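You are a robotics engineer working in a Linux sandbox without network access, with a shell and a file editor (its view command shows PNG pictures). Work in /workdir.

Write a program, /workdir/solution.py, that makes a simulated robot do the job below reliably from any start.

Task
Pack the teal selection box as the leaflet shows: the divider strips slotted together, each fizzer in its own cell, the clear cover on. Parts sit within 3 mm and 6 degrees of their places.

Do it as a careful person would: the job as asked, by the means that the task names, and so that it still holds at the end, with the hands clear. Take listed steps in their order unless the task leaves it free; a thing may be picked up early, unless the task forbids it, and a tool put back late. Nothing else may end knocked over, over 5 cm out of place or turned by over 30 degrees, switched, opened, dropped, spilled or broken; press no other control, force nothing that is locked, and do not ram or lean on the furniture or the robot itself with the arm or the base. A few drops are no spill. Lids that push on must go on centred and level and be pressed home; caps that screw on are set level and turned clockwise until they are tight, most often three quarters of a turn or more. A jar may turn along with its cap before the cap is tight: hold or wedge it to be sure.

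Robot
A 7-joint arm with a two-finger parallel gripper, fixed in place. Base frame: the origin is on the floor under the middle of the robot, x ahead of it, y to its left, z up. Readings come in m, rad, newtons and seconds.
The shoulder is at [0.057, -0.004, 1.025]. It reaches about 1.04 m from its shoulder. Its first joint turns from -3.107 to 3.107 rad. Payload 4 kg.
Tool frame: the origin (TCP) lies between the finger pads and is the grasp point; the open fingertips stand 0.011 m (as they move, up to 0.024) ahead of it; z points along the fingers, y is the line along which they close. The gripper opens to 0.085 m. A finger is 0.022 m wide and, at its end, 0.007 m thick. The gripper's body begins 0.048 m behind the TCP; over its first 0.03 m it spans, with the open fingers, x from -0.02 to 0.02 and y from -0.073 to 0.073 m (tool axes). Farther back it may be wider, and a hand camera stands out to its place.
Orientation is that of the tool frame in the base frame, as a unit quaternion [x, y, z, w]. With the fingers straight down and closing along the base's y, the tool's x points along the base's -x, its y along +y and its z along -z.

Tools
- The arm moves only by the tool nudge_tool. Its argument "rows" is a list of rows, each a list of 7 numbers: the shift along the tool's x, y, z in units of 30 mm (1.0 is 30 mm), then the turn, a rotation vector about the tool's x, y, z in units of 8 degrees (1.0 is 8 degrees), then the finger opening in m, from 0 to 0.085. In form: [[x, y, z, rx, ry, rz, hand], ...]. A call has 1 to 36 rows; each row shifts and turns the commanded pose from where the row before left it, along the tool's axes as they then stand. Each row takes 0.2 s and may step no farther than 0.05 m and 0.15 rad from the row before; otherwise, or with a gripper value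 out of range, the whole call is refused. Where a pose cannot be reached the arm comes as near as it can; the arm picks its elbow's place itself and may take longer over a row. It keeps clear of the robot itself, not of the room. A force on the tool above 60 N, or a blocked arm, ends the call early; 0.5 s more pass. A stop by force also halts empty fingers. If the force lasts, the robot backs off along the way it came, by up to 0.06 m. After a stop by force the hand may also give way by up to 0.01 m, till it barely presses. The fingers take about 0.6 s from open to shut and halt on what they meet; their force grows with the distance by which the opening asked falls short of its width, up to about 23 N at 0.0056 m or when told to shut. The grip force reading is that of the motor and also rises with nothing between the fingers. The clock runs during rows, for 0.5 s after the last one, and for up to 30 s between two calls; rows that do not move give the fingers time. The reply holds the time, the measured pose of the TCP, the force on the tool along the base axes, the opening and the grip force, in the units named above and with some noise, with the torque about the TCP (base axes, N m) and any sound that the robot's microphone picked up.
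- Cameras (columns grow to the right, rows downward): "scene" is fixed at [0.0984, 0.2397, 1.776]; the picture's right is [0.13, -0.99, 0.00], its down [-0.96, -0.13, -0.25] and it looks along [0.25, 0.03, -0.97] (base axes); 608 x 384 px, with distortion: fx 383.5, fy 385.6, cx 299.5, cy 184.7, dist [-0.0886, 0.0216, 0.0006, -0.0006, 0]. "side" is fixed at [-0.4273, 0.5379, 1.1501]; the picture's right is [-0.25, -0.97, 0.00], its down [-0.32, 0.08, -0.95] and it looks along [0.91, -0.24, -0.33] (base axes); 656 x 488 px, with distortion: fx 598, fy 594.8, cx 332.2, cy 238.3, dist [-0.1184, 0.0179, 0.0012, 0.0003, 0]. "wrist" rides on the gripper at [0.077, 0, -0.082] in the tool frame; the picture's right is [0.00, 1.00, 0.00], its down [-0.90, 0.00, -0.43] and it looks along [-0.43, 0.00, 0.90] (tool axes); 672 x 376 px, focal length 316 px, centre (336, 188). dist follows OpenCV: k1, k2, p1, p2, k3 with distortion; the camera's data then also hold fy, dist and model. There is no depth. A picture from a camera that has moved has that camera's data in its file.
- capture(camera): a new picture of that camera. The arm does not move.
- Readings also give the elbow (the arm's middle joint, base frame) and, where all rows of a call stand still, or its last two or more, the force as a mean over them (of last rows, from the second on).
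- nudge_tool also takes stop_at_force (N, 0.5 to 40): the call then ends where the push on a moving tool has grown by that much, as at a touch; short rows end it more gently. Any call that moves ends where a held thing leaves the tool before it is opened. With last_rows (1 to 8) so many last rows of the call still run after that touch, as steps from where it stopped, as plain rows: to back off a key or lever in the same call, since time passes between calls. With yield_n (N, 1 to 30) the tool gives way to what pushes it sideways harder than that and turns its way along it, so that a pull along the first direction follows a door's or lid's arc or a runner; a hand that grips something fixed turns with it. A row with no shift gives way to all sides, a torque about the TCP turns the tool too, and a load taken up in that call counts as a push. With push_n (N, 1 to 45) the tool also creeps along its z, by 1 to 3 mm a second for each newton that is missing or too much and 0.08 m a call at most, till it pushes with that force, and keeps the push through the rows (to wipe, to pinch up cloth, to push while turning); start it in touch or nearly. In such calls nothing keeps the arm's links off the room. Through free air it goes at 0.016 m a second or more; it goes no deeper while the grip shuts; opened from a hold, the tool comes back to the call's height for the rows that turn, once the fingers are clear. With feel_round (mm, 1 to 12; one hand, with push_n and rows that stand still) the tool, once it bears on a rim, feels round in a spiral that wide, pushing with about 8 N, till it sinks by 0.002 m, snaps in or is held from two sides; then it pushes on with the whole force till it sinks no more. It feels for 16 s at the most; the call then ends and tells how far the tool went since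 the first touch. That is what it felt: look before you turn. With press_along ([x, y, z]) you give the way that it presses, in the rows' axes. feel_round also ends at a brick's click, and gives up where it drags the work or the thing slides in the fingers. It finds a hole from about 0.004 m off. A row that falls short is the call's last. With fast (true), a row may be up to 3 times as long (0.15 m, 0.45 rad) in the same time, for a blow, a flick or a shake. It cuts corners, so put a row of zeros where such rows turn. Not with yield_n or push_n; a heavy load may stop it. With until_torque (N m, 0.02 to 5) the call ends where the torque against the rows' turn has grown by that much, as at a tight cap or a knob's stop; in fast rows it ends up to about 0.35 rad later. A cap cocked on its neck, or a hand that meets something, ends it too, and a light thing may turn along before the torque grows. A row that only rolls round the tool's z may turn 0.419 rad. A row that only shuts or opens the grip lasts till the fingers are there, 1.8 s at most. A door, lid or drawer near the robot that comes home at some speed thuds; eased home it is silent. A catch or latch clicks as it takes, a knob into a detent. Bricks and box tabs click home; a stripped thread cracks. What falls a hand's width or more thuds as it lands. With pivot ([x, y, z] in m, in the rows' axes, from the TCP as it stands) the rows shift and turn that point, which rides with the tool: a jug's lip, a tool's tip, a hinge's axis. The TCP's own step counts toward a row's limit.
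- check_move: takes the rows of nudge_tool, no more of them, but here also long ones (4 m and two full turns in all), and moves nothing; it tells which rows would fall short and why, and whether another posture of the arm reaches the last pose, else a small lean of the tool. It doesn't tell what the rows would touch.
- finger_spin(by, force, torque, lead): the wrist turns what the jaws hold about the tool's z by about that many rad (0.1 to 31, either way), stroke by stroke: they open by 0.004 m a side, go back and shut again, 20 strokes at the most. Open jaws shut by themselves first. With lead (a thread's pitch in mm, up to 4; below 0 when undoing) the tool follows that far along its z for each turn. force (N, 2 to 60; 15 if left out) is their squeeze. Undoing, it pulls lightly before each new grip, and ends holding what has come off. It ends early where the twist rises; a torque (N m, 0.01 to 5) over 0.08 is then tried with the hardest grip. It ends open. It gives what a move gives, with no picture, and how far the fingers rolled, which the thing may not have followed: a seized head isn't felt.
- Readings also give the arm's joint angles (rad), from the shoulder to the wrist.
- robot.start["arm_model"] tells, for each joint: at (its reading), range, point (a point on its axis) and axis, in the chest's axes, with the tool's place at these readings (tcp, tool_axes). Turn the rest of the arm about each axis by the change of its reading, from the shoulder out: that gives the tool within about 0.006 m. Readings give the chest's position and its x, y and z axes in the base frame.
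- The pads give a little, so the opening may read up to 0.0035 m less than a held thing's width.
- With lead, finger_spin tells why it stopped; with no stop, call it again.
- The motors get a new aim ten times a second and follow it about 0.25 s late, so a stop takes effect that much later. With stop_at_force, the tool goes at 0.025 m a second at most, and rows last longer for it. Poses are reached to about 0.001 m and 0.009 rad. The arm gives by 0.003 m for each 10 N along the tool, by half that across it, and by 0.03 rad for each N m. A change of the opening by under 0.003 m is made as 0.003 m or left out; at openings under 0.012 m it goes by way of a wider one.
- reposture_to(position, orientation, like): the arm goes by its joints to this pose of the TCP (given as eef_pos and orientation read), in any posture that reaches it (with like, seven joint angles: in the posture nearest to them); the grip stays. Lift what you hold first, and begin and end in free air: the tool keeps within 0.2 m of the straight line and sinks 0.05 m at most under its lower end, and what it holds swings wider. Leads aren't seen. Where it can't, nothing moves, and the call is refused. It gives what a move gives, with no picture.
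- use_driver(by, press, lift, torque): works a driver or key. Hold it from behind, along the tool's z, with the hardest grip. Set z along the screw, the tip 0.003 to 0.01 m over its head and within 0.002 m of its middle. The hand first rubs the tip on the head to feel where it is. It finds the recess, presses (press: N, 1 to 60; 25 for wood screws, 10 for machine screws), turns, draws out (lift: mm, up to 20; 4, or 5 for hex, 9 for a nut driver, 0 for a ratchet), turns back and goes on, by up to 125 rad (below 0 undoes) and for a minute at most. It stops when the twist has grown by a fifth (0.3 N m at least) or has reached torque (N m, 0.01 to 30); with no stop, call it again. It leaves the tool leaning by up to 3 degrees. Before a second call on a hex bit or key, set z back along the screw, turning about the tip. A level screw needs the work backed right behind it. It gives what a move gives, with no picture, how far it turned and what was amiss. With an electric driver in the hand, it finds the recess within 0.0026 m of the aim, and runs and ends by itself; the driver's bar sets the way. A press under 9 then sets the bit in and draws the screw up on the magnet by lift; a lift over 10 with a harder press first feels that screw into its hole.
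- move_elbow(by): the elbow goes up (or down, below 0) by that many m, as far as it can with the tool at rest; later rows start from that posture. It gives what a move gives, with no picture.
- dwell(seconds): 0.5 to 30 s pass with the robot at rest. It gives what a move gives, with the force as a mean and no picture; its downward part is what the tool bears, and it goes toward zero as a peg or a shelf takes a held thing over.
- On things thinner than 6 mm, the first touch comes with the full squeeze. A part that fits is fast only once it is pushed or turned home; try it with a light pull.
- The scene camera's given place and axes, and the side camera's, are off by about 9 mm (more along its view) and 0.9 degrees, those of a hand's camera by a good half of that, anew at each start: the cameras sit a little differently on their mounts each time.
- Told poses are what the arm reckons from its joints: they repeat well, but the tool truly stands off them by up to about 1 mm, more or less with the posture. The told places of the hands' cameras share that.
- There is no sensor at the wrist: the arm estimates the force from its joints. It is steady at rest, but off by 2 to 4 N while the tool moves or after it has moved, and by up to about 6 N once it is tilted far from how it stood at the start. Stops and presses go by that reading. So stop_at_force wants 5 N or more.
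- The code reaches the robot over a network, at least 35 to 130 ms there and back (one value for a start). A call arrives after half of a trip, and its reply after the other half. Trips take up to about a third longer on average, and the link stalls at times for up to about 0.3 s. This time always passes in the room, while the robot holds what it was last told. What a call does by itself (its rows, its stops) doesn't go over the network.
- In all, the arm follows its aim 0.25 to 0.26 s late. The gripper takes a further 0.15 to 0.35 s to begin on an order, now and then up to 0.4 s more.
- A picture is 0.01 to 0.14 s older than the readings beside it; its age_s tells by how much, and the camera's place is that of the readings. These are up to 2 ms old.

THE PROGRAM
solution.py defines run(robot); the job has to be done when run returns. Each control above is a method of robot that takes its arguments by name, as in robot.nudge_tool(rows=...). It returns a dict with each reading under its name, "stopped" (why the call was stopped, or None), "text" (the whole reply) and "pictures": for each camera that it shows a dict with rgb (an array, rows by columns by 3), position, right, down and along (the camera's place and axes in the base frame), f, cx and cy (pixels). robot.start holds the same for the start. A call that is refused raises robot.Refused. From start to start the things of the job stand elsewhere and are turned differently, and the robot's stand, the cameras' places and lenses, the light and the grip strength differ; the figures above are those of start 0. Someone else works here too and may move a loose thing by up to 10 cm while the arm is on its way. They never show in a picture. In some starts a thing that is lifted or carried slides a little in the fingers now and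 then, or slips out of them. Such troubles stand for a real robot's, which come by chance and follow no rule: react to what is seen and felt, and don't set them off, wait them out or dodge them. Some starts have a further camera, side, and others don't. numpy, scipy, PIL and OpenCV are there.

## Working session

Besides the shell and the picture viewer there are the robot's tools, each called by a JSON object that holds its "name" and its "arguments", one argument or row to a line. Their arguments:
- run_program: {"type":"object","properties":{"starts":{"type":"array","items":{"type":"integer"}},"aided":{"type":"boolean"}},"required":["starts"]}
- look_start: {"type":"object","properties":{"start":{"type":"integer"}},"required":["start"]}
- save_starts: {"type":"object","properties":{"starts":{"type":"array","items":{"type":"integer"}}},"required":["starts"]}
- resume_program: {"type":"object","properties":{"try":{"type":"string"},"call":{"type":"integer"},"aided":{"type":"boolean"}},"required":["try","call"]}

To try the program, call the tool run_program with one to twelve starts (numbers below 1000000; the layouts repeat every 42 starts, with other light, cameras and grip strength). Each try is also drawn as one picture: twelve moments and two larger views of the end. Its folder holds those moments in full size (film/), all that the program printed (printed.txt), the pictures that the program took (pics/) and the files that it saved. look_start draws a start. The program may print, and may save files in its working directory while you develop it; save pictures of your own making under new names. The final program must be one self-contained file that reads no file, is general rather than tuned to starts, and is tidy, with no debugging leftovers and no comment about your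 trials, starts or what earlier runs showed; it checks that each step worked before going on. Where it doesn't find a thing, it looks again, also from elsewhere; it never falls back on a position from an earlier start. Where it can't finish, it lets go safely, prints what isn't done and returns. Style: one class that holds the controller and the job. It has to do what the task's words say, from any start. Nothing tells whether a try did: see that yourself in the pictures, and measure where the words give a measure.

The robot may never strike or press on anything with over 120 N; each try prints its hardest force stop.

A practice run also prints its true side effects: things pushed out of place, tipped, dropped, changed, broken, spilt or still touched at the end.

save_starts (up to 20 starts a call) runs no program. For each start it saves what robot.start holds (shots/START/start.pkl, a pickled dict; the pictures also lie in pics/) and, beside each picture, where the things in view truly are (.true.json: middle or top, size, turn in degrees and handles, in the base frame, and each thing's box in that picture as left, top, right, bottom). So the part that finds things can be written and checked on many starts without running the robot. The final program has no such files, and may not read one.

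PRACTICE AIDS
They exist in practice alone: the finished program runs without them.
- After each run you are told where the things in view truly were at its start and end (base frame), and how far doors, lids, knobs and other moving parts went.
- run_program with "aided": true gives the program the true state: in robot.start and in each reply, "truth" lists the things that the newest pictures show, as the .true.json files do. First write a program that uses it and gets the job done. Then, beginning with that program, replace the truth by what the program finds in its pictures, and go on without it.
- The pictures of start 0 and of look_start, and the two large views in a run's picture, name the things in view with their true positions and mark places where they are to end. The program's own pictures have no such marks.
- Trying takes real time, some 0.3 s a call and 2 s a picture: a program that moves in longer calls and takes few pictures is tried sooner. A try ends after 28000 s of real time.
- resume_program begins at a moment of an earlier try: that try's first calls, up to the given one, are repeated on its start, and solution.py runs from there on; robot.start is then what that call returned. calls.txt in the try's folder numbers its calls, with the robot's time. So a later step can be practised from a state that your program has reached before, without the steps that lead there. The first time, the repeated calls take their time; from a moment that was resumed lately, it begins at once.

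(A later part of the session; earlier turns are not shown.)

```bash
cd /workdir; cat src/c_cam.py src/d_box.py src/e_hold.py
```

```text
    # ------------------------------------------------------------------ the cameras

    def look(self, camera="wrist"):
        picture = self.robot.capture(camera=camera)["pictures"][camera]
        view = self.view_of(picture)
        if camera == "wrist":
            view.tool = view.told @ inverse(CAMERA)
            view.opening = self.reading["grip_width"]
            self.bias = view.tool[:3, 3] - self.reading["eef_pos"]
            self.mask_fingers(view)
        return view

    @staticmethod
    def view_of(picture):
        told = np.eye(4)
        u, _, v = np.linalg.svd(np.array([picture["right"], picture["down"], picture["along"]]).T)
        told[:3, :3], told[:3, 3] = u @ v, picture["position"]
        rgb = np.asarray(picture["rgb"], np.float32)
        return SimpleNamespace(rgb=rgb, told=told, tool=None, free=np.ones(rgb.shape[:2], np.float32),
                               focal=np.array([picture["f"], picture.get("fy", picture["f"])]),
                               centre=np.array([picture["cx"], picture["cy"]]) - 0.5,
                               dist=picture.get("dist"))

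    def eye(self, view, mount=None):
        if view.tool is None:
            return view.told
        return view.tool @ nudged(CAMERA, self.mount if mount is None else mount)

    def project(self, view, points, mount=None):
        seen = apply(inverse(self.eye(view, mount)), points)
        flat = seen[..., :2] / np.maximum(seen[..., 2:], MM)
        if view.dist is not None:
            square = np.minimum((flat ** 2).sum(-1, keepdims=True), 1.5)
            flat = flat * (1 + view.dist[0] * square + view.dist[1] * square ** 2)
        return flat * view.focal + view.centre

    def blank(self, view, points, margin, free=None):
        hull = cv2.convexHull(np.clip(self.project(view, points), -4000, 4000).astype(np.int32))
        free = view.free if free is None else free
        cv2.fillConvexPoly(free, hull, 0)
        cv2.polylines(free, [hull], True, 0, 2 * margin)

    def mask_fingers(self, view):
        tip, half = finger_reach(view.opening), view.opening / 2
        margin = 3 if self.mount.any() else 18
        for side in (1, -1):
            pad = grid([-0.011, 0.011], [half, half + 0.008], [tip, tip - 0.04])
            link = grid([-0.016, 0.016], [half, half + 0.035], [tip - 0.038, -0.05])
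            for part in (pad, link):
                self.blank(view, apply(view.tool, part * [1, side, 1]), margin)
        cv2.rectangle(view.free, (0, 0), view.free.shape[::-1], 0, 6)

    def aim(self, point, distance, heading, lean=0.0, aside=0.0):
        """The tool pose from which a point is seen from this far, tipped and raised as reach and room ask."""
        tool = hand_pose((0, 0, 0), heading, lean)
        tool = shifted(tool, -apply(tool @ CAMERA, (-aside, -0.08 * distance, distance)))
        axis = np.cross(point, UP) / np.hypot(*point[:2])
        for tip in sorted(np.arange(-15, 20) * 0.04, key=abs):
            goal = shifted(turn(axis * tip) @ tool, point)
            hand = apply(goal, corners(hand_blocks(WIDE)))
            lift = max(TABLE + CLEAR - hand[:, 2].min(), 0)
            while self.back_gap(hand + UP * lift) < 0.012:
                lift += 0.01
            goal = shifted(goal, UP * lift)
            if self.spare_reach(goal) > 0.012 and self.wrist(goal)[0] > 0.2:
                break
        return goal

    def plan_view(self, view, middle, half, height, cell):
        """The picture laid on a level plane: colours, where they are known, and each cell's place."""
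        steps = np.arange(-half, half, cell)
        places = grid(middle[0] + steps, middle[1] + steps, [TABLE + height]).reshape(len(steps), -1, 3)
        pixels = self.project(view, places)
        return sample(view.rgb, pixels), sample(view.free, pixels), places

    @staticmethod
    def match(scores, places, patches, yaws):
        """Best score and pose of a pattern of (x, y, half length, half width, weight) patches."""
        cell = places[1, 0, 0] - places[0, 0, 0]
        size = int(max(np.hypot(abs(x) + a, abs(y) + b) for x, y, a, b, _ in patches) / cell) + 2
        steps = np.arange(-size, size + 1) * cell
        best = (-np.inf, None)
        for yaw in yaws:
            local = grid(steps, steps) @ pose(yaw=yaw)[:2, :2]
            kernel = 0
            for x, y, a, b, weight in patches:
                inside = ramp(np.abs(local - (x, y)) - (a, b), cell / 2, -cell / 2).prod(1)
                kernel = kernel + weight * inside / inside.sum()
            response = cv2.filter2D(scores.astype(np.float32), -1, kernel.reshape(len(steps), -1),
                                    borderType=cv2.BORDER_CONSTANT)
            peak = np.unravel_index(response.argmax(), response.shape)
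            if response[peak] > best[0]:
                best = (response[peak], pose(*places[peak], yaw))
        return best

    def edges(self, view, frame, outline, cue, reach, unlike=0.0):
        """Seeks a thing's outline across each of its points: points, pixels, normals, found, in view.

        The more unlike is asked for, the less an edge counts that has the thing's colour on both sides."""
        points, tangents, outward = outline
        at = self.project(view, apply(frame, points))
        along = self.project(view, apply(frame, points + 1e-3 * tangents)) - at
        along /= np.linalg.norm(along, axis=1, keepdims=True) + 1e-12
        normal = along[:, ::-1] * (1, -1)
        away = self.project(view, apply(frame, points + 1e-4 * outward)) - at
        normal *= np.where((normal * away).sum(1, keepdims=True) < 0, -1, 1)
        steps = np.arange(-reach - 3, reach + 3.1, 0.5)
        line = at[:, None] + steps[:, None] * normal[:, None]
        signal, like = cue(sum(sample(view.rgb, line + side * along[:, None]) for side in (-1.5, 0, 1.5)) / 3)
        fall = signal[:, :-2] - signal[:, 2:]
        if fall.ndim == 3:
            fall = np.linalg.norm(fall, axis=2)
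        like = np.maximum(like[:, :-12], like[:, 3:-9]) * (1 - unlike * np.minimum(like[:, 12:], like[:, 9:-3]))
        score = np.sqrt(np.maximum(fall[:, 5:-5], 0)) * like * sample(view.free, line[:, 6:-6])
        each = np.arange(len(points))[:, None]
        peak = (score * (1 - 0.4 * (steps[6:-6] / reach) ** 2)).argmax(1)[:, None]
        near = peak + 5 + np.arange(-3, 4)
        weight = np.maximum(fall[each, near] - 0.5 * fall[each, peak + 5], 0) + 1e-9
        offset = (weight * steps[near + 1]).sum(1) / weight.sum(1)
        found = score[each, peak][:, 0] > 1.8
        return points, at + offset[:, None] * normal, normal, found, sample(view.free, at[:, None])[:, 0] > 0.5

    def fit(self, views, start, seek, freedom, reaches, axes=None):
        """Fits a pose to the edges that seek finds; freedom is the doubt along and about the axes.

        Gives the pose and the share of the outline in view that lies on an edge."""
        frame, total = start, np.zeros(6)
        basis = np.kron(np.eye(2), (start if axes is None else axes)[:3, :3]) * np.maximum(freedom, 1e-9)
        for reach in reaches:
            found = [(view, *seek(view, frame, reach)) for view in views]
            scale = max(reach / 4, 0.6)
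            for _ in range(3):
                matrix, vector, agree = np.eye(6), -total, []
                for view, points, pixels, normals, weight, visible in found:
                    eye, points = self.eye(view), apply(frame, points)
                    seen = apply(inverse(eye), points)
                    flat = seen[:, :2] / np.maximum(seen[:, 2:], MM)
                    error = ((flat * view.focal + view.centre - pixels) * normals).sum(1)
                    slope = np.c_[normals, -(normals * flat).sum(1)] @ eye[:3, :3].T
                    slope *= view.focal[0] / np.maximum(seen[:, 2:], MM)
                    slope = np.c_[slope, np.cross(points - frame[:3, 3], slope)] @ basis
                    agree.append((weight * ramp(np.abs(error), 1.8, 0.8))[visible])
                    weight = weight * visible / (scale ** 2 + error ** 2 + error ** 4 / (3 * scale) ** 2)
                    matrix = matrix + slope.T @ (slope * weight[:, None])
                    vector = vector - slope.T @ (weight * error)
                total = total + np.linalg.solve(matrix, vector)
                frame = nudged(start, basis @ total)
        agree = np.concatenate(agree)
        return frame, agree.sum() / max(len(agree), 20)

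    # ------------------------------------------------------------------ the box and the leaflet

    def balanced(self, rgb):
        return rgb * np.exp(-np.insert(self.white, 1, 0))

    def box_cue(self, rgb):
        """Teal, which is paler when seen through the held cover."""
        return teal_cue(self.balanced(rgb), -0.02) if self.part is self.cover else teal_cue(rgb)

    def seek_box(self, view, frame, reach):
        eye = apply(inverse(frame), self.eye(view)[:3, 3])
        return self.edges(view, frame, box_sides(TRAY, PLINTH, RIM, eye), self.box_cue, reach, 0.7)

    def spot_box(self, view, middle, half):
        rgb, free, places = self.plan_view(view, middle, half, RIM, 0.004)
        a, b = TRAY
        patches = [(0, s * (b - 0.006), a, 0.005, 0.3) for s in (1, -1)]
        patches += [(s * (a - 0.006), 0, 0.005, b, 0.2) for s in (1, -1)]
        patches += [(0, s * (b + 0.016), a, 0.005, -0.5) for s in (1, -1)]
        patches += [(s * (a + 0.016), 0, 0.005, b, -0.5) for s in (1, -1)]
        score, frame = self.match(self.box_cue(rgb)[1] * free, places, patches, np.arange(0, 180, 4) * DEG)
        return score, shifted(frame, -UP * RIM)

    def fit_box(self, view, start, doubt=0.01):
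        reaches = (14, 8, 4, 3) if doubt > 0.003 else (5, 3, 3)
        return self.fit([view], start, self.seek_box, (doubt, doubt, 0, 0, 0, 8 * doubt), reaches)

    def survey(self, point):
        """A picture from high over a point."""
        heading = np.arctan2(point[1], point[0]) - np.pi if self.leaflet is None else yaw_of(self.leaflet) - np.pi / 2
        tool = hand_pose((point[0], point[1], TABLE + (SURVEY if self.part is None else SURVEY_LADEN)), heading, 0.25)
        self.travel(shifted(tool, -0.02 * tool[:3, 0]))
        return self.look()

    def find_box(self):
        """Seeks the box where it was last, or where the fixed camera sees teal, then all round."""
        if self.box is None:
            hint = self.spot_box(self.look("scene"), (0.3, 0.3), 0.7)[1][:3, 3]
        else:
            hint = self.box[:3, 3]
        bearing = np.arctan2(hint[1], hint[0])
        others = [0.6 * np.array([np.cos(bearing + a), np.sin(bearing + a)]) for a in (0, 0.6, -0.6, 1.2, -1.2)]
        for point in [hint[:2] * min(1, 0.72 / np.linalg.norm(hint[:2]))] + others:
            view = self.survey(point)
            score, frame = self.spot_box(view, point, 0.5)
            if score > 0.45:
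                frame, share = self.fit_box(view, frame)
                if share > 0.4:
                    if self.box is not None and np.cos(yaw_of(frame) - yaw_of(self.box)) < 0:
                        frame = frame @ pose(yaw=np.pi)
                    self.box = frame
                    return view
        raise RuntimeError("the box was not found")

    def find_leaflet(self, view):
        rgb, free, places = self.plan_view(view, self.box[:2, 3], 0.4, 0, 0.004)
        half = LEAFLET_WIDTH / 2
        patches = [(0, 0.012, half - 0.004, 0.01, 1), (0, -0.008, half, 0.005, -1)]
        patches += [(s * (half + 0.016), 0.006, 0.008, 0.006, -0.2) for s in (1, -1)]
        facing = np.arctan2(self.box[1, 3], self.box[0, 3]) - np.pi / 2
        score, frame = self.match(white_cue(rgb)[1] * free, places, patches, facing + np.arange(-45, 46) * DEG)
        if score > 0.4:
            self.leaflet = frame
            sheet = grid(np.linspace(-half, half, 60), np.linspace(0.003, 0.1, 20), [0])
            pixels = self.project(view, apply(frame @ turn([LEAFLET_SLOPE, 0, 0]), sheet))[None]
            paper = sample(view.rgb, pixels)
            self.white = np.median(chroma(paper[white_cue(paper)[1] * sample(view.free, pixels) > 0.5]), axis=0)
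        return score > 0.4

    def calibrate(self):
        """Finds how the camera sits on its mount, from views of the box with the hand turned."""
        facing = yaw_of(self.leaflet) - np.pi / 2
        views, frames = [], []
        for spin, distance, lean, aside in ((0, 0.3, 0.2, 0.14), (0, 0.3, 0.2, -0.14), (0, 0.18, 0, 0),
                                            (-85, 0.28, 0.2, 0.14), (-85, 0.28, 0.2, -0.14),
                                            (85, 0.21, 0.35, 0), (85, 0.23, 0, 0)):
            self.travel(self.aim(self.box[:3, 3] + UP * RIM, distance, facing + spin * DEG, lean, aside))
            views.append(self.look())
            frames.append(self.fit([views[-1]], self.box, self.seek_box, (0.01, 0.01, 0.005, 0, 0, 0.05), (20, 10, 5))[0])
        box = self.box
        for reach in (5, 4, 3, 3):
            found = [self.seek_box(view, frame, reach) for view, frame in zip(views, frames)]

            def errors(q):
                frame = pose(q[6], q[7], TABLE, q[8])
                return np.concatenate([((self.project(view, apply(frame, points), q[:6]) - pixels) * normals).sum(1)[ok & seen]
                                       for view, (points, pixels, normals, ok, seen) in zip(views, found)])

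            start = np.r_[self.mount, box[:2, 3], yaw_of(box)]
            q = least_squares(errors, start, x_scale=0.01, loss="soft_l1", f_scale=0.4).x
            self.mount, box = q[:6], pose(q[6], q[7], TABLE, q[8])
            frames = [box] * len(views)
        shares = [self.fit([view], box, self.seek_box, np.zeros(6), (3,))[1] for view in views]
        self.note("calibration", self.mount[:3] / MM, self.mount[3:] / DEG, shares, np.median(np.abs(errors(q))), box)
        if min(shares) < 0.55:
            self.mount = np.zeros(6)
            return False
        self.box = box
        return True

    def read_label(self):
        """Turns the box's frame so that the label is on its -y wall."""
        nearer = 0 if self.box[:2, 1] @ self.box[:2, 3] > 0 else np.pi
        for flip in (nearer, nearer + np.pi):
            frame = self.box @ pose(yaw=flip)
            options = [self.aim(frame[:3, 3], 0.3, yaw_of(frame) + a, 0, -0.15 * np.cos(a)) for a in (0, np.pi)]
            self.travel(min(options, key=lambda tool: abs(self.turn_to(tool))))
            view = self.look()
            frame, share = self.fit_box(view, frame)
            label = grid(np.linspace(-0.025, 0.025, 20), [-TRAY[1]], np.linspace(0.015, 0.022, 4))
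            teal = teal_cue(sample(view.rgb, self.project(view, apply(frame, label))[None]))[1].mean()
            self.note("label", share, teal)
            if share > 0.5 and teal < 0.5:
                self.box = frame
                return True
        return False

    def watch_box(self, view, close=False):
        """Updates the box's pose from a picture; false if it isn't where it was.

        A close picture may show too little of the box, and then only serves to refine its pose."""
        frame, share = self.fit_box(view, self.box, 0.001)
        if share < 0.8 and not close:
            frame, share = max([(frame, share), self.fit_box(view, self.box)], key=lambda fit: fit[1] + 0.05 * (fit[0] is frame))
        self.note("box", share, inverse(self.box) @ frame)
        if share > 0.5:
            self.box = frame
        return share > 0.5 or close

    def take_stock(self):
        for _ in range(3):
            view = self.find_box()
            if not self.find_leaflet(view) and not self.find_leaflet(self.survey(self.box[:2, 3] * 1.1)):
                continue
            if self.calibrate() and self.read_label():
                return
        raise RuntimeError("the box and the leaflet could not be measured")

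    # ------------------------------------------------------------------ taking and carrying a part

    def refit(self, part, views, start, freedom, reaches, axes=None):
        return self.fit(views, start, partial(part.seek, part), freedom, reaches, axes)

    def descend(self, part, grasp):
        """Comes down on a grasp; false if something is in the way."""
        self.move(grasp @ pose(z=-0.02))
        self.move(grasp, grasp, step=0.004, stop_at_force=8)
        self.note("at grasp", inverse(grasp) @ self.tool)
        self.held = inverse(self.tool) @ part.frame
        self.held[1, 3] = (inverse(grasp) @ part.frame)[1, 3]
        return np.linalg.norm(self.tool[:3, 3] - grasp[:3, 3]) < 0.003

    def take(self, part, grasp, width):
        """Grips a part and lifts it; false if it isn't in the fingers then."""
        opening = self.opening
        if not (self.descend(part, grasp) and max(width - 0.006, MM) < self.grip(0) < width + 0.004):
            self.note("missed", self.reading["grip_width"], width)
            part.misses.append(grasp)
            self.release(opening)
            return False
        self.part = part
        self.note("T:gripped", part, self.tool @ self.held, self.reading["grip_width"], width, self.reading["finger_force"], self.held)
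        self.move(shifted(self.aimed, UP * 0.015), step=0.005)
        return self.holding()

    def holding(self):
        """Whether the part is still in the fingers; if it isn't, notes where it left them."""
        if self.part is not None and self.reading["stopped"]:
            self.grip(0)
        if self.part is not None and self.reading["grip_width"] < MM:
            self.note("LOST", self.part.name, self.tool)
            self.part.frame, self.part = self.tool @ self.held, None
        return self.part is not None

    def carry(self, goal, move):
        """Moves a held part, going on after a stop; false if it is lost on the way."""
        for _ in range(3):
            arrived = move(goal)
            if not self.holding() or arrived:
                return self.holding()
        raise RuntimeError("the arm could not carry the " + self.part.name)

    def release(self, opening):
        if self.part is not None:
            self.part.frame, self.part = self.tool @ self.held, None
        self.grip(opening)
        self.move(self.aimed @ pose(z=-0.035), step=0.01)

    def put_down(self, goal, opening):
        """Carries the held part over a pose of the tool, lowers it until it touches and lets go."""
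        if self.carry(shifted(goal, UP * 0.015), self.travel):
            self.move(goal, step=0.003, stop_at_force=7)
            self.release(opening)

    def best_place(self, part, held):
        """Of a part's equal places in the box, the one that the arm reaches best, after its cost."""
        places = [part.place @ spin for spin in part.turns]
        costs = [self.strain(tool) + 1000 * max(0.006 - self.back_gap(apply(tool, corners(hand_blocks(0.04)))), 0)
                 + 0.35 * abs(wrap(yaw_of(self.box @ place) - yaw_of(part.frame)))
                 for place in places for tool in [self.box @ place @ inverse(held)]]
        return min(costs), places[np.argmin(costs)]

    def see_held(self, view):
        """Measures a strip or the cover in the fingers, and masks what a held part hides."""
        part = self.part
        if part not in self.fizzers:
            frame, share = self.refit(part, [view], view.tool @ self.held, part.play, (8, 5, 3, 3), pose(yaw=heading_of(view.tool)))
            self.note("T:held", part, frame, share, inverse(view.tool @ self.held) @ frame)
            if share > 0.5:
                self.held = inverse(view.tool) @ frame
        else:
            self.note("T:held", part, view.tool @ self.held, 1, np.eye(4))
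        if part is not self.cover:
            self.blank(view, apply(view.tool @ self.held, part.points), 5)

    def bring(self, heights):
        """Takes the held part over its place, measuring it and the box at each height on the way down.

        Gives the tool's pose with the part in its place, or None if the part is lost."""
        level, unmoved, place = 0, False, self.best_place(self.part, self.held)[1]
        for _ in range(len(heights) + 6):
            goal = shifted(self.box @ place @ inverse(self.held), UP * heights[level])
            if not self.carry(goal, self.move if level else self.travel):
                return None
            view, before = self.look(), self.box
            self.see_held(view)
            if not self.watch_box(view, level > 0 or unmoved):
                self.find_box()
                if not self.holding():
                    return None
                unmoved = np.linalg.norm(self.box[:3, 3] - before[:3, 3]) < 0.004
                place = self.best_place(self.part, self.held)[1]
                continue
            seat = self.box @ place @ inverse(self.held)
            level += np.linalg.norm(seat[:2, 3] - goal[:2, 3]) < 0.004
            if level == len(heights):
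                return seat
        raise RuntimeError("the box could not be seen under the " + self.part.name)

    def ease_in(self, seat, swing, force):
        """Down to a seat, circling a little so that the held part finds its way in; gives the height left."""
        heights = np.arange(self.aimed[2, 3] - seat[2, 3], 0.002, -0.00035)
        way = [shifted(seat, (swing * np.cos(k), swing * np.sin(k), height)) for k, height in enumerate(heights)]
        self.follow(way + [shifted(seat, UP * height * MM) for height in (1.5, 1, 0, -1, -1.5, -1.5)], stop_at_force=force)
        self.note("eased", swing, inverse(seat) @ self.tool, self.reading["ft_force"], self.reading["moment"])
        return self.tool[2, 3] - seat[2, 3]

    def misplacement(self, part):
        """How far a part is from the nearest of its places, in length and in angle."""
        errors = [inverse(self.box @ part.place @ spin) @ part.frame for spin in part.turns]
        error = min(errors, key=lambda error: abs(yaw_of(error)))
        self.note("T:misplacement", part, part.frame, error)
        angle = tilt_of(error) if len(errors) > 6 else np.linalg.norm(rotvec(error))
        return np.linalg.norm(error[:3, 3]), angle

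    def view_round(self, point, distance, stands):
        """Pictures of a point from several (turn from facing the robot, lean) stands."""
        views = []
        for spin, lean in stands:
            self.travel(self.aim(point, distance, yaw_of(self.leaflet) + (spin - 90) * DEG, lean))
            views.append(self.look())
        return views
```

```bash
cd /workdir; cat src/g_fizz.py
```

```text
    # ------------------------------------------------------------------ seeing the fizzers

    def tint(self, fizzer, rgb):
        """How far colours are from a fizzer's, which may be paler or deeper by the light."""
        seen = chroma(rgb) - self.white
        depth = np.clip(seen @ fizzer.colour / (fizzer.colour @ fizzer.colour), 0.78, 1.6)
        off = np.linalg.norm(seen - depth[..., None] * fizzer.colour, axis=-1) / (0.6 + 0.4 * depth)
        return off + 0.2 * ramp(rgb.max(-1), 55, 25)

    def seek_fizzer(self, fizzer, view, frame, reach):
        """Seeks the outline where rays from the middle last cross the edges of the fizzer's hull."""
        rings = fizzer.points.reshape(4, -1, 3)
        starts, ends = np.vstack([*rings, *rings[:-1]]), np.vstack([*np.roll(rings, 1, 1), *rings[1:]])
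        angles = np.arange(72) * 5 * DEG + 0.01
        rays = np.c_[np.cos(angles), np.sin(angles)].astype(np.float32)
        across = rays[:, ::-1] * np.float32([1, -1])
        centre = self.project(view, frame[:3, 3])
        a, b = ((self.project(view, apply(frame, p)) - centre).T.astype(np.float32) for p in (starts, ends))
        share = across @ a / (across @ (a - b) + 1e-9)
        outermost = np.where((share >= 0) & (share <= 1), rays @ a + share * (rays @ (b - a)), -1).argmax(1)
        tangents = (ends - starts)[outermost]
        points = starts[outermost] + share[np.arange(len(rays)), outermost, None] * tangents
        *found, visible = self.edges(view, frame, (points, tangents, points),
                                     lambda rgb: (contrast(rgb), 0.5 + 0.5 * ramp(self.tint(fizzer, rgb), 0.35, 0.1)), reach)
        if self.over_box(frame[:3, 3]):
            inside = inverse(self.box) @ frame
            points, eye = apply(inside, points), apply(inverse(self.box), self.eye(view)[:3, 3])
            at_rim = points + (eye - points) * (RIM - MM - points[:, 2:]) / (eye[2] - points[:, 2:])
            cell = (np.floor(inside[:2, 3] / PITCH) + 0.5) * PITCH
            visible &= (points[:, 2] > RIM) | np.all(np.abs(at_rim[:, :2] - cell) < PITCH / 2 - 0.002, axis=1)
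        return *found, visible

    def mask_strips(self, view):
        """Hides the dividers' bright top edges, which would outshine the outline of a fizzer in a cell."""
        for strip in self.strips:
            self.blank(view, apply(self.box @ strip.place, strip.points[1::2]), 2)
        return view

    def spot_fizzer(self, fizzer, view, middle, half):
        """Places where a patch of a fizzer's colour and size stands out, best first, after their scores.

        The sheen of the table has the square's colour, so the square also has to show an edge all round."""
        rgb, free, places = self.plan_view(view, middle, half, 0.024, 0.002)
        rgb = cv2.GaussianBlur(rgb, (0, 0), 0.8)
        like = ramp(self.tint(fizzer, rgb), 0.13, 0.05) * free
        radius = np.hypot(*np.mgrid[-17:18, -17:18]) * 0.002
        disc, ring = (part / part.sum() for part in (radius < 0.016, (radius > 0.026) & (radius < 0.034)))
        if fizzer.shape == "square":
            score = cv2.filter2D(like, -1, disc - 0.3 * ring) * enclosure(rgb) ** 3
        else:
            score = cv2.filter2D(like, -1, disc - 1.5 * ring)
        peaks = (score == cv2.dilate(score, np.ones((17, 17)))) & (score > 0.25)
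        spots = sorted(zip(score[peaks], places[peaks]), key=lambda spot: -spot[0])
        return [(value, place) for value, place in spots if self.back_gap(place[None] - UP * 0.02) > 0.004]

    def fizzer_guesses(self, fizzer, point):
        """Poses in which a fizzer may rest at a point: upright, on its head, tilted, or on a side."""
        period = 2 * np.pi / len(fizzer.turns)
        yaws = np.arange(0, period - 1e-6, period / np.ceil(period / (30.1 * DEG)))
        tilts = [(0, 0, 0), (np.pi, 0, 0), (0.35, 0, 0), (-0.35, 0, 0), (0, 0.35, 0), (0, -0.35, 0)]
        rolls = {"heart": (0, 125, -125), "egg": (90, -90)}.get(fizzer.shape, (fizzer.closing / DEG + 90,))
        return ([pose(*point) @ turn(tilt) @ pose(yaw=yaw) for yaw in yaws for tilt in tilts]
                + [pose(*point, yaw) @ turn([-np.pi / 2, 0, 0]) @ pose(yaw=roll * DEG)
                   for yaw in np.arange(12) * 30 * DEG for roll in rolls])

    def measure_fizzer(self, fizzer, views, point):
        """The best of all resting poses near a point, and the share of its outline that is seen."""
        matrix = np.diag([0.01, 0.01, 0.1])
        vector = matrix @ point
        for view in views:
            eye = self.eye(view)[:3, 3]
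            for _, spot in [spot for spot in self.spot_fizzer(fizzer, view, point, 0.06) if np.linalg.norm(spot[1] - point) < 0.03][:1]:
                off_ray = np.eye(3) - np.outer(spot - eye, spot - eye) / np.sum((spot - eye) ** 2)
                matrix, vector = matrix + off_ray, vector + off_ray @ eye
        freedom = (0.004, 0.004, 0.004, 0.1, 0.1, 0.2)
        fits = [self.refit(fizzer, views, guess, freedom, (11, 7, 5))
                for guess in self.fizzer_guesses(fizzer, np.linalg.solve(matrix, vector))]
        fits.sort(key=lambda fit: -fit[1])
        fits = [self.refit(fizzer, views, frame, freedom, (7, 5, 4, 4)) for frame, _ in fits[:10]]
        fits += [self.refit(fizzer, views, frame @ turn([0, np.pi, 0]), freedom, (7, 5, 4, 4)) for frame, _ in fits[:3]]
        fits = [self.settle(fizzer, views, *fit) for fit in fits]

        def merit(fit):
            foot = apply(fit[0], fizzer.points)[:, 2].min() - TABLE
            rests = (FLOOR,) if self.over_box(fit[0][:3, 3]) else (0, BOARD)
            return fit[1] + 0.03 * fit[0][2, 2] - 0.06 * ramp(np.abs(foot - np.array(rests)).min(), 0.001, 0.003)

        self.note("fits", [(round(tilt_of(f[0]) / DEG), f[1], merit(f)) for f in sorted(fits, key=merit)[::-1][:7]])
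        return max(fits, key=merit)

    def settle(self, fizzer, views, frame, share):
        """Fits a pose again with the fizzer's axis upright or level, if it is nearly so."""
        off = wrap(tilt_of(frame), np.pi / 2)
        if abs(off) > 9 * DEG:
            return frame, share
        axes = pose(yaw=np.arctan2(frame[1, 2], frame[0, 2]))
        roll = 0.1 if abs(frame[2, 2]) < 0.5 else 0
        start = nudged(frame, np.r_[0, 0, 0, -off * axes[:3, 1]])
        return self.refit(fizzer, views, start, (0.002, 0.002, 0.001, roll, 0, 0.05), (5, 4, 3), axes)

    def over_box(self, point):
        return np.all(np.abs(apply(inverse(self.box), point)[:2]) < TRAY)

    def survey_fizzers(self, point, distance=0.34):
        """Notes where the loose fizzers show in a picture over a point."""
        view, = self.view_round(point, distance, [(0, 0.3)])
        self.note_fizzers(view, point, distance)
        return view

    def note_fizzers(self, view, point, half):
        for fizzer in self.fizzers:
            if not fizzer.packed:
                spots = [spot for score, spot in self.spot_fizzer(fizzer, view, point, half) if score > 0.5]
                if spots and (fizzer.spot is None or min(np.linalg.norm(np.array(spots) - fizzer.spot, axis=1)) > 0.02):
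                    fizzer.spot = spots[0]

    def fizzer_leads(self, fizzer):
        """Places to look for a fizzer: where it was last, then what shows in pictures along the table."""
        if fizzer.spot is not None:
            yield np.r_[fizzer.spot[:2], TABLE + 0.024]
        for across, back in ((-0.27, -0.02), (-0.08, -0.06), (-0.4, -0.06), (-0.2, 0.04), (0.2, -0.04)):
            point = self.box[:3, 3] + across * self.leaflet[:3, 0] + back * self.leaflet[:3, 1]
            spots = self.spot_fizzer(fizzer, self.survey_fizzers(point), point, 0.34)
            self.note("leads", spots[:3])
            yield from (spot for _, spot in spots[:2])

    def find_fizzer(self, fizzer):
        self.opening = WIDE
        for point in self.fizzer_leads(fizzer):
            top, = self.view_round(point, 0.19, [(0, 0.35)])
            spots = self.spot_fizzer(fizzer, top, point, 0.13)
            if not spots:
                continue
            point = max(spots, key=lambda spot: spot[0] - 5 * np.linalg.norm(spot[1] - point))[1]
            self.note_fizzers(top, point, 0.13)
            views = [top] + self.view_round(point, 0.17, [(-70, -0.15), (70, -0.15)])
            frame, share = self.measure_fizzer(fizzer, [self.mask_strips(view) for view in views], point)
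            self.note("T:fizzer", fizzer, frame, share)
            if share > 0.62:
                fizzer.frame, fizzer.spot = frame, frame[:3, 3]
                return
        raise RuntimeError("the " + fizzer.name + " was not found")

    # ------------------------------------------------------------------ packing the fizzers

    def fizzer_grasps(self, fizzer):
        """Ways to take a fizzer where it rests: cost, tool pose, width, and whether it keeps its turn in the grip."""
        frame, rings = fizzer.frame, fizzer.points.reshape(4, -1, 3)
        surface = np.vstack([*np.linspace(rings[0], rings[1], 12), *rings[2:], rings[0] * (0.4, 0.4, 1), rings[3] * (0.4, 0.4, 1)])
        if abs(frame[2, 2]) > 0.65:
            base = frame if frame[2, 2] > 0 else frame @ turn([0, np.pi, 0])
            headings = {round(fizzer.closing / DEG + 360 / len(fizzer.turns) * k + flip) % 360
                        for k in range(len(fizzer.turns)) for flip in (90, 270)}
            stands = [(base, heading, True) for heading in headings]
            stands += [(pose(*frame[:3, 3]), heading, False) for heading in range(0, 360, 30)]
            depths = ((-0.0045, 0), (-0.007, 1.5), (-0.009, 3))
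        else:
            stands = [(pose(*frame[:3, 3], np.arctan2(frame[1, 2], frame[0, 2])), heading, False) for heading in (0, 90, 180, 270)]
            depths = ((0.004, 0), (0.001, 0.5), (-0.004, 2), (-0.008, 3), (-0.01, 4))
        for base, heading, snug in stands:
            for lean in np.arange(-20, 56, 5) * DEG:
                tool = base @ hand_pose((0, 0, 0), heading * DEG, lean)
                x, y, z = apply(inverse(tool) @ frame, surface).T
                for depth, cost in depths:
                    grasp = tool @ pose(y=(y.max() + y.min()) / 2, z=depth - finger_reach(np.ptp(y)))
                    on_pads = np.r_[0, y[(np.abs(x) < 0.011) & (z < depth - MM)]]
                    yield (cost + abs(lean) + self.strain(grasp) + 12 * ramp(np.ptp(y) - np.ptp(on_pads), MM, 0.004),
                           grasp, np.ptp(y), snug and frame[2, 2] > 0)

    def tilt_left(self, held, lean):
        """A cost for how a held fizzer would stand when let go at this lean of the hand."""
        tilt = tilt_of(hand_pose((0, 0, 0), 0, lean) @ held)
        return 2 * tilt + 6 * ramp(tilt, 25 * DEG, 45 * DEG) + 6 * ramp(tilt, 115 * DEG, 135 * DEG)

    def plan_grasp(self, fizzer):
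        """The best grasp, for the pick as for what has to follow: pose, width, opening, and whether it suits the cell."""
        best = (np.inf,)
        for cost, grasp, width, snug in sorted(self.fizzer_grasps(fizzer), key=lambda option: option[0]):
            if cost > best[0]:
                break
            held = inverse(grasp) @ fizzer.frame
            direct = snug and held[2, 2] < -np.cos(32 * DEG)
            if direct:
                cost += self.best_place(fizzer, held)[0] + 4 * np.arccos(min(-held[2, 2], 1))
            else:
                cost += 8 + min(self.tilt_left(held, lean) for lean in SET_DOWN_LEANS)
            for room, tight in ((0.013, 0), (0.007, 0.7)):
                if cost + tight < best[0]:
                    total = cost + tight + self.crowding(grasp, width + room, fizzer)
                    best = min(best, (total, grasp, width, width + room, direct), key=lambda option: option[0])
        self.note("grasp", best[0], best[1], inverse(best[1]) @ fizzer.frame, best[2:])
        if best[0] > HOPELESS / 2:
            raise RuntimeError("the " + fizzer.name + " is out of the fingers' reach")
        return best[1:]

    def bare_spots(self):
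        """Places near the box where the red table top is bare, after the room around them."""
        point = self.box[:3, 3] - 0.08 * self.leaflet[:3, 0] - 0.07 * self.leaflet[:3, 1]
        rgb, free, places = self.plan_view(self.survey_fizzers(point), point, 0.2, 0, 0.003)
        bare = (chroma(cv2.GaussianBlur(rgb, (0, 0), 1))[..., 0] - self.white[0] > 0.5) & (free > 0.5)
        for fizzer in self.fizzers:
            if fizzer.spot is not None:
                bare &= np.linalg.norm(places[..., :2] - fizzer.spot[:2], axis=2) > 0.025
        room = cv2.distanceTransform(np.pad(bare, 1).astype(np.uint8), cv2.DIST_L2, 5)[1:-1:4, 1:-1:4] * 0.003
        roomy = np.argsort(-room, axis=None)[:30]
        return list(zip(room.ravel()[roomy], places[::4, ::4].reshape(-1, 3)[roomy]))

    def set_down(self, spots):
        """Puts the held fizzer on the table, turned as nearly upright as the hand can."""
        fizzer, options = self.part, []
        opening = self.reading["grip_width"] + 0.016
        for heading, lean in grid(np.arange(12) * 30 * DEG, SET_DOWN_LEANS):
            tool = hand_pose((0, 0, 0), heading, lean)
            low = min(apply(tool @ self.held, fizzer.points)[:, 2].min(),
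                      apply(tool, corners(hand_blocks(opening)))[:, 2].min() - BOARD - MM)
            for room, spot in spots:
                goal = shifted(tool, spot - (tool @ self.held)[:3, 3] * (1, 1, 0) - UP * low)
                options.append((self.tilt_left(self.held, lean) + self.strain(goal) + 6 * ramp(room, 0.05, 0.02)
                                + self.crowding(goal, opening, fizzer), goal))
        cost, goal = min(options, key=lambda option: option[0])
        self.note("set down", cost, goal, goal @ self.held, tilt_of(goal @ self.held) / DEG)
        self.put_down(goal, opening)

    def slide_fizzer(self, fizzer, grasp, width):
        """Slides a fizzer that stands in its cell to its place, held lightly by its top."""
        if self.descend(fizzer, grasp):
            self.grip(width - 0.002)
            goal = self.box @ self.best_place(fizzer, self.held)[1] @ inverse(self.held)
            goal[2, 3] = self.aimed[2, 3]
            self.move(goal, goal, step=0.003, stop_at_force=10)
            fizzer.frame = self.tool @ self.held
        else:
            fizzer.misses.append(grasp)
        self.release(width + 0.007)

    def place_fizzer(self, width):
        """Lowers the held fizzer into its cell as far as the fingers can go, and lets go."""
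        self.held = self.held @ pose(yaw=self.part.twist)
        seat = self.bring([0.047])
        if seat is not None:
            tips = apply(seat, corners(hand_blocks(width)))[:, 2].min()
            goal = shifted(seat, UP * max(TABLE + RIM + 0.0007 - tips, 0))
            self.move(shifted(goal, UP * 0.03), shifted(goal, UP * 0.028), step=0.008)
            self.move(goal, goal, step=0.004, stop_at_force=7)
            self.note("placed", inverse(seat) @ self.tool, inverse(goal) @ self.tool)
            if self.holding():
                self.release(width + 0.007)

    def move_fizzer(self, fizzer):
        """Takes a measured fizzer to its place, or a step nearer to standing free."""
        grasp, width, opening, direct = self.plan_grasp(fizzer)
        held = inverse(grasp) @ fizzer.frame
        spots = None if direct else self.bare_spots()
        self.opening = opening
        self.travel(grasp @ pose(z=-0.05))
        view = self.mask_strips(self.look())
        frame, share = self.refit(fizzer, [view], fizzer.frame, (0.001, 0.001, 0, 0, 0, 0.02), (5, 4, 3), pose())
        self.note("T:before grasp", fizzer, frame, share, inverse(fizzer.frame) @ frame)
        if share < 0.5:
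            return
        fizzer.frame, grasp = frame, frame @ inverse(held)
        if direct and self.in_cell(fizzer) and tilt_of(frame) < DEG and frame[2, 3] < TABLE + FLOOR + TALL / 2 + 0.004:
            self.slide_fizzer(fizzer, grasp, width)
        elif self.take(fizzer, grasp, width):
            if direct:
                self.place_fizzer(width)
            else:
                self.set_down(spots)

    def in_cell(self, fizzer):
        """Whether a fizzer was last known to be in or over its own cell."""
        return (fizzer.frame is not None
                and np.all(np.abs(apply(inverse(self.box @ fizzer.place), fizzer.frame[:3, 3])[:2]) < PITCH / 2))

    def view_cell(self, fizzer):
        """A picture from over a fizzer's cell, wherever the box is now."""
        self.opening = WIDE
        for _ in range(3):
            self.travel(self.aim((self.box @ fizzer.place)[:3, 3], 0.165, heading_of(self.tool), 0.35))
            view = self.look()
            if self.watch_box(view):
                return self.mask_strips(view)
            self.find_box()
        raise RuntimeError("the box could not be seen from above")

    def check_fizzer(self, fizzer):
        """Measures a fizzer in its cell; false if it doesn't stand there."""
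        view = self.view_cell(fizzer)
        place = self.box @ fizzer.place
        starts = [place] + [shifted(place, (spot - place[:3, 3]) * (1, 1, 0)) @ pose(yaw=yaw)
                            for _, spot in self.spot_fizzer(fizzer, view, place[:3, 3], 0.06)[:1] for yaw in (0, 0.3, -0.3)]
        frame, share = max((self.refit(fizzer, [view], start, (0.003, 0.003, 0, 0, 0, 0.1), (8, 5, 4, 3)) for start in starts),
                           key=lambda fit: fit[1])
        self.note("check", fizzer.name, share)
        fizzer.frame, fizzer.spot = frame, frame[:3, 3]
        return share > 0.85

    def pack_fizzer(self, fizzer):
        """Works on a fizzer until it is seen well within 3 mm and 6 degrees of its place; true if it had to be moved."""
        for attempt in range(10):
            allowed = 0.85 if fizzer.packed or attempt > 3 else 0.7
            if not (self.in_cell(fizzer) and self.check_fizzer(fizzer)):
                self.find_fizzer(fizzer)
            length, angle = self.misplacement(fizzer)
            fizzer.packed = length < allowed * 0.003 and angle < allowed * 6 * DEG
            if fizzer.packed:
                return attempt > 0
            self.move_fizzer(fizzer)
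            fizzer.spot = fizzer.frame[:3, 3]
        raise RuntimeError("the " + fizzer.name + " could not be put in its place")

    def fill_cells(self):
        """Goes over all the fizzers until none needs moving."""
        for _ in range(4):
            if not any([self.pack_fizzer(fizzer) for fizzer in self.fizzers]):
                return
        raise RuntimeError("the fizzers did not stay in their places")
```

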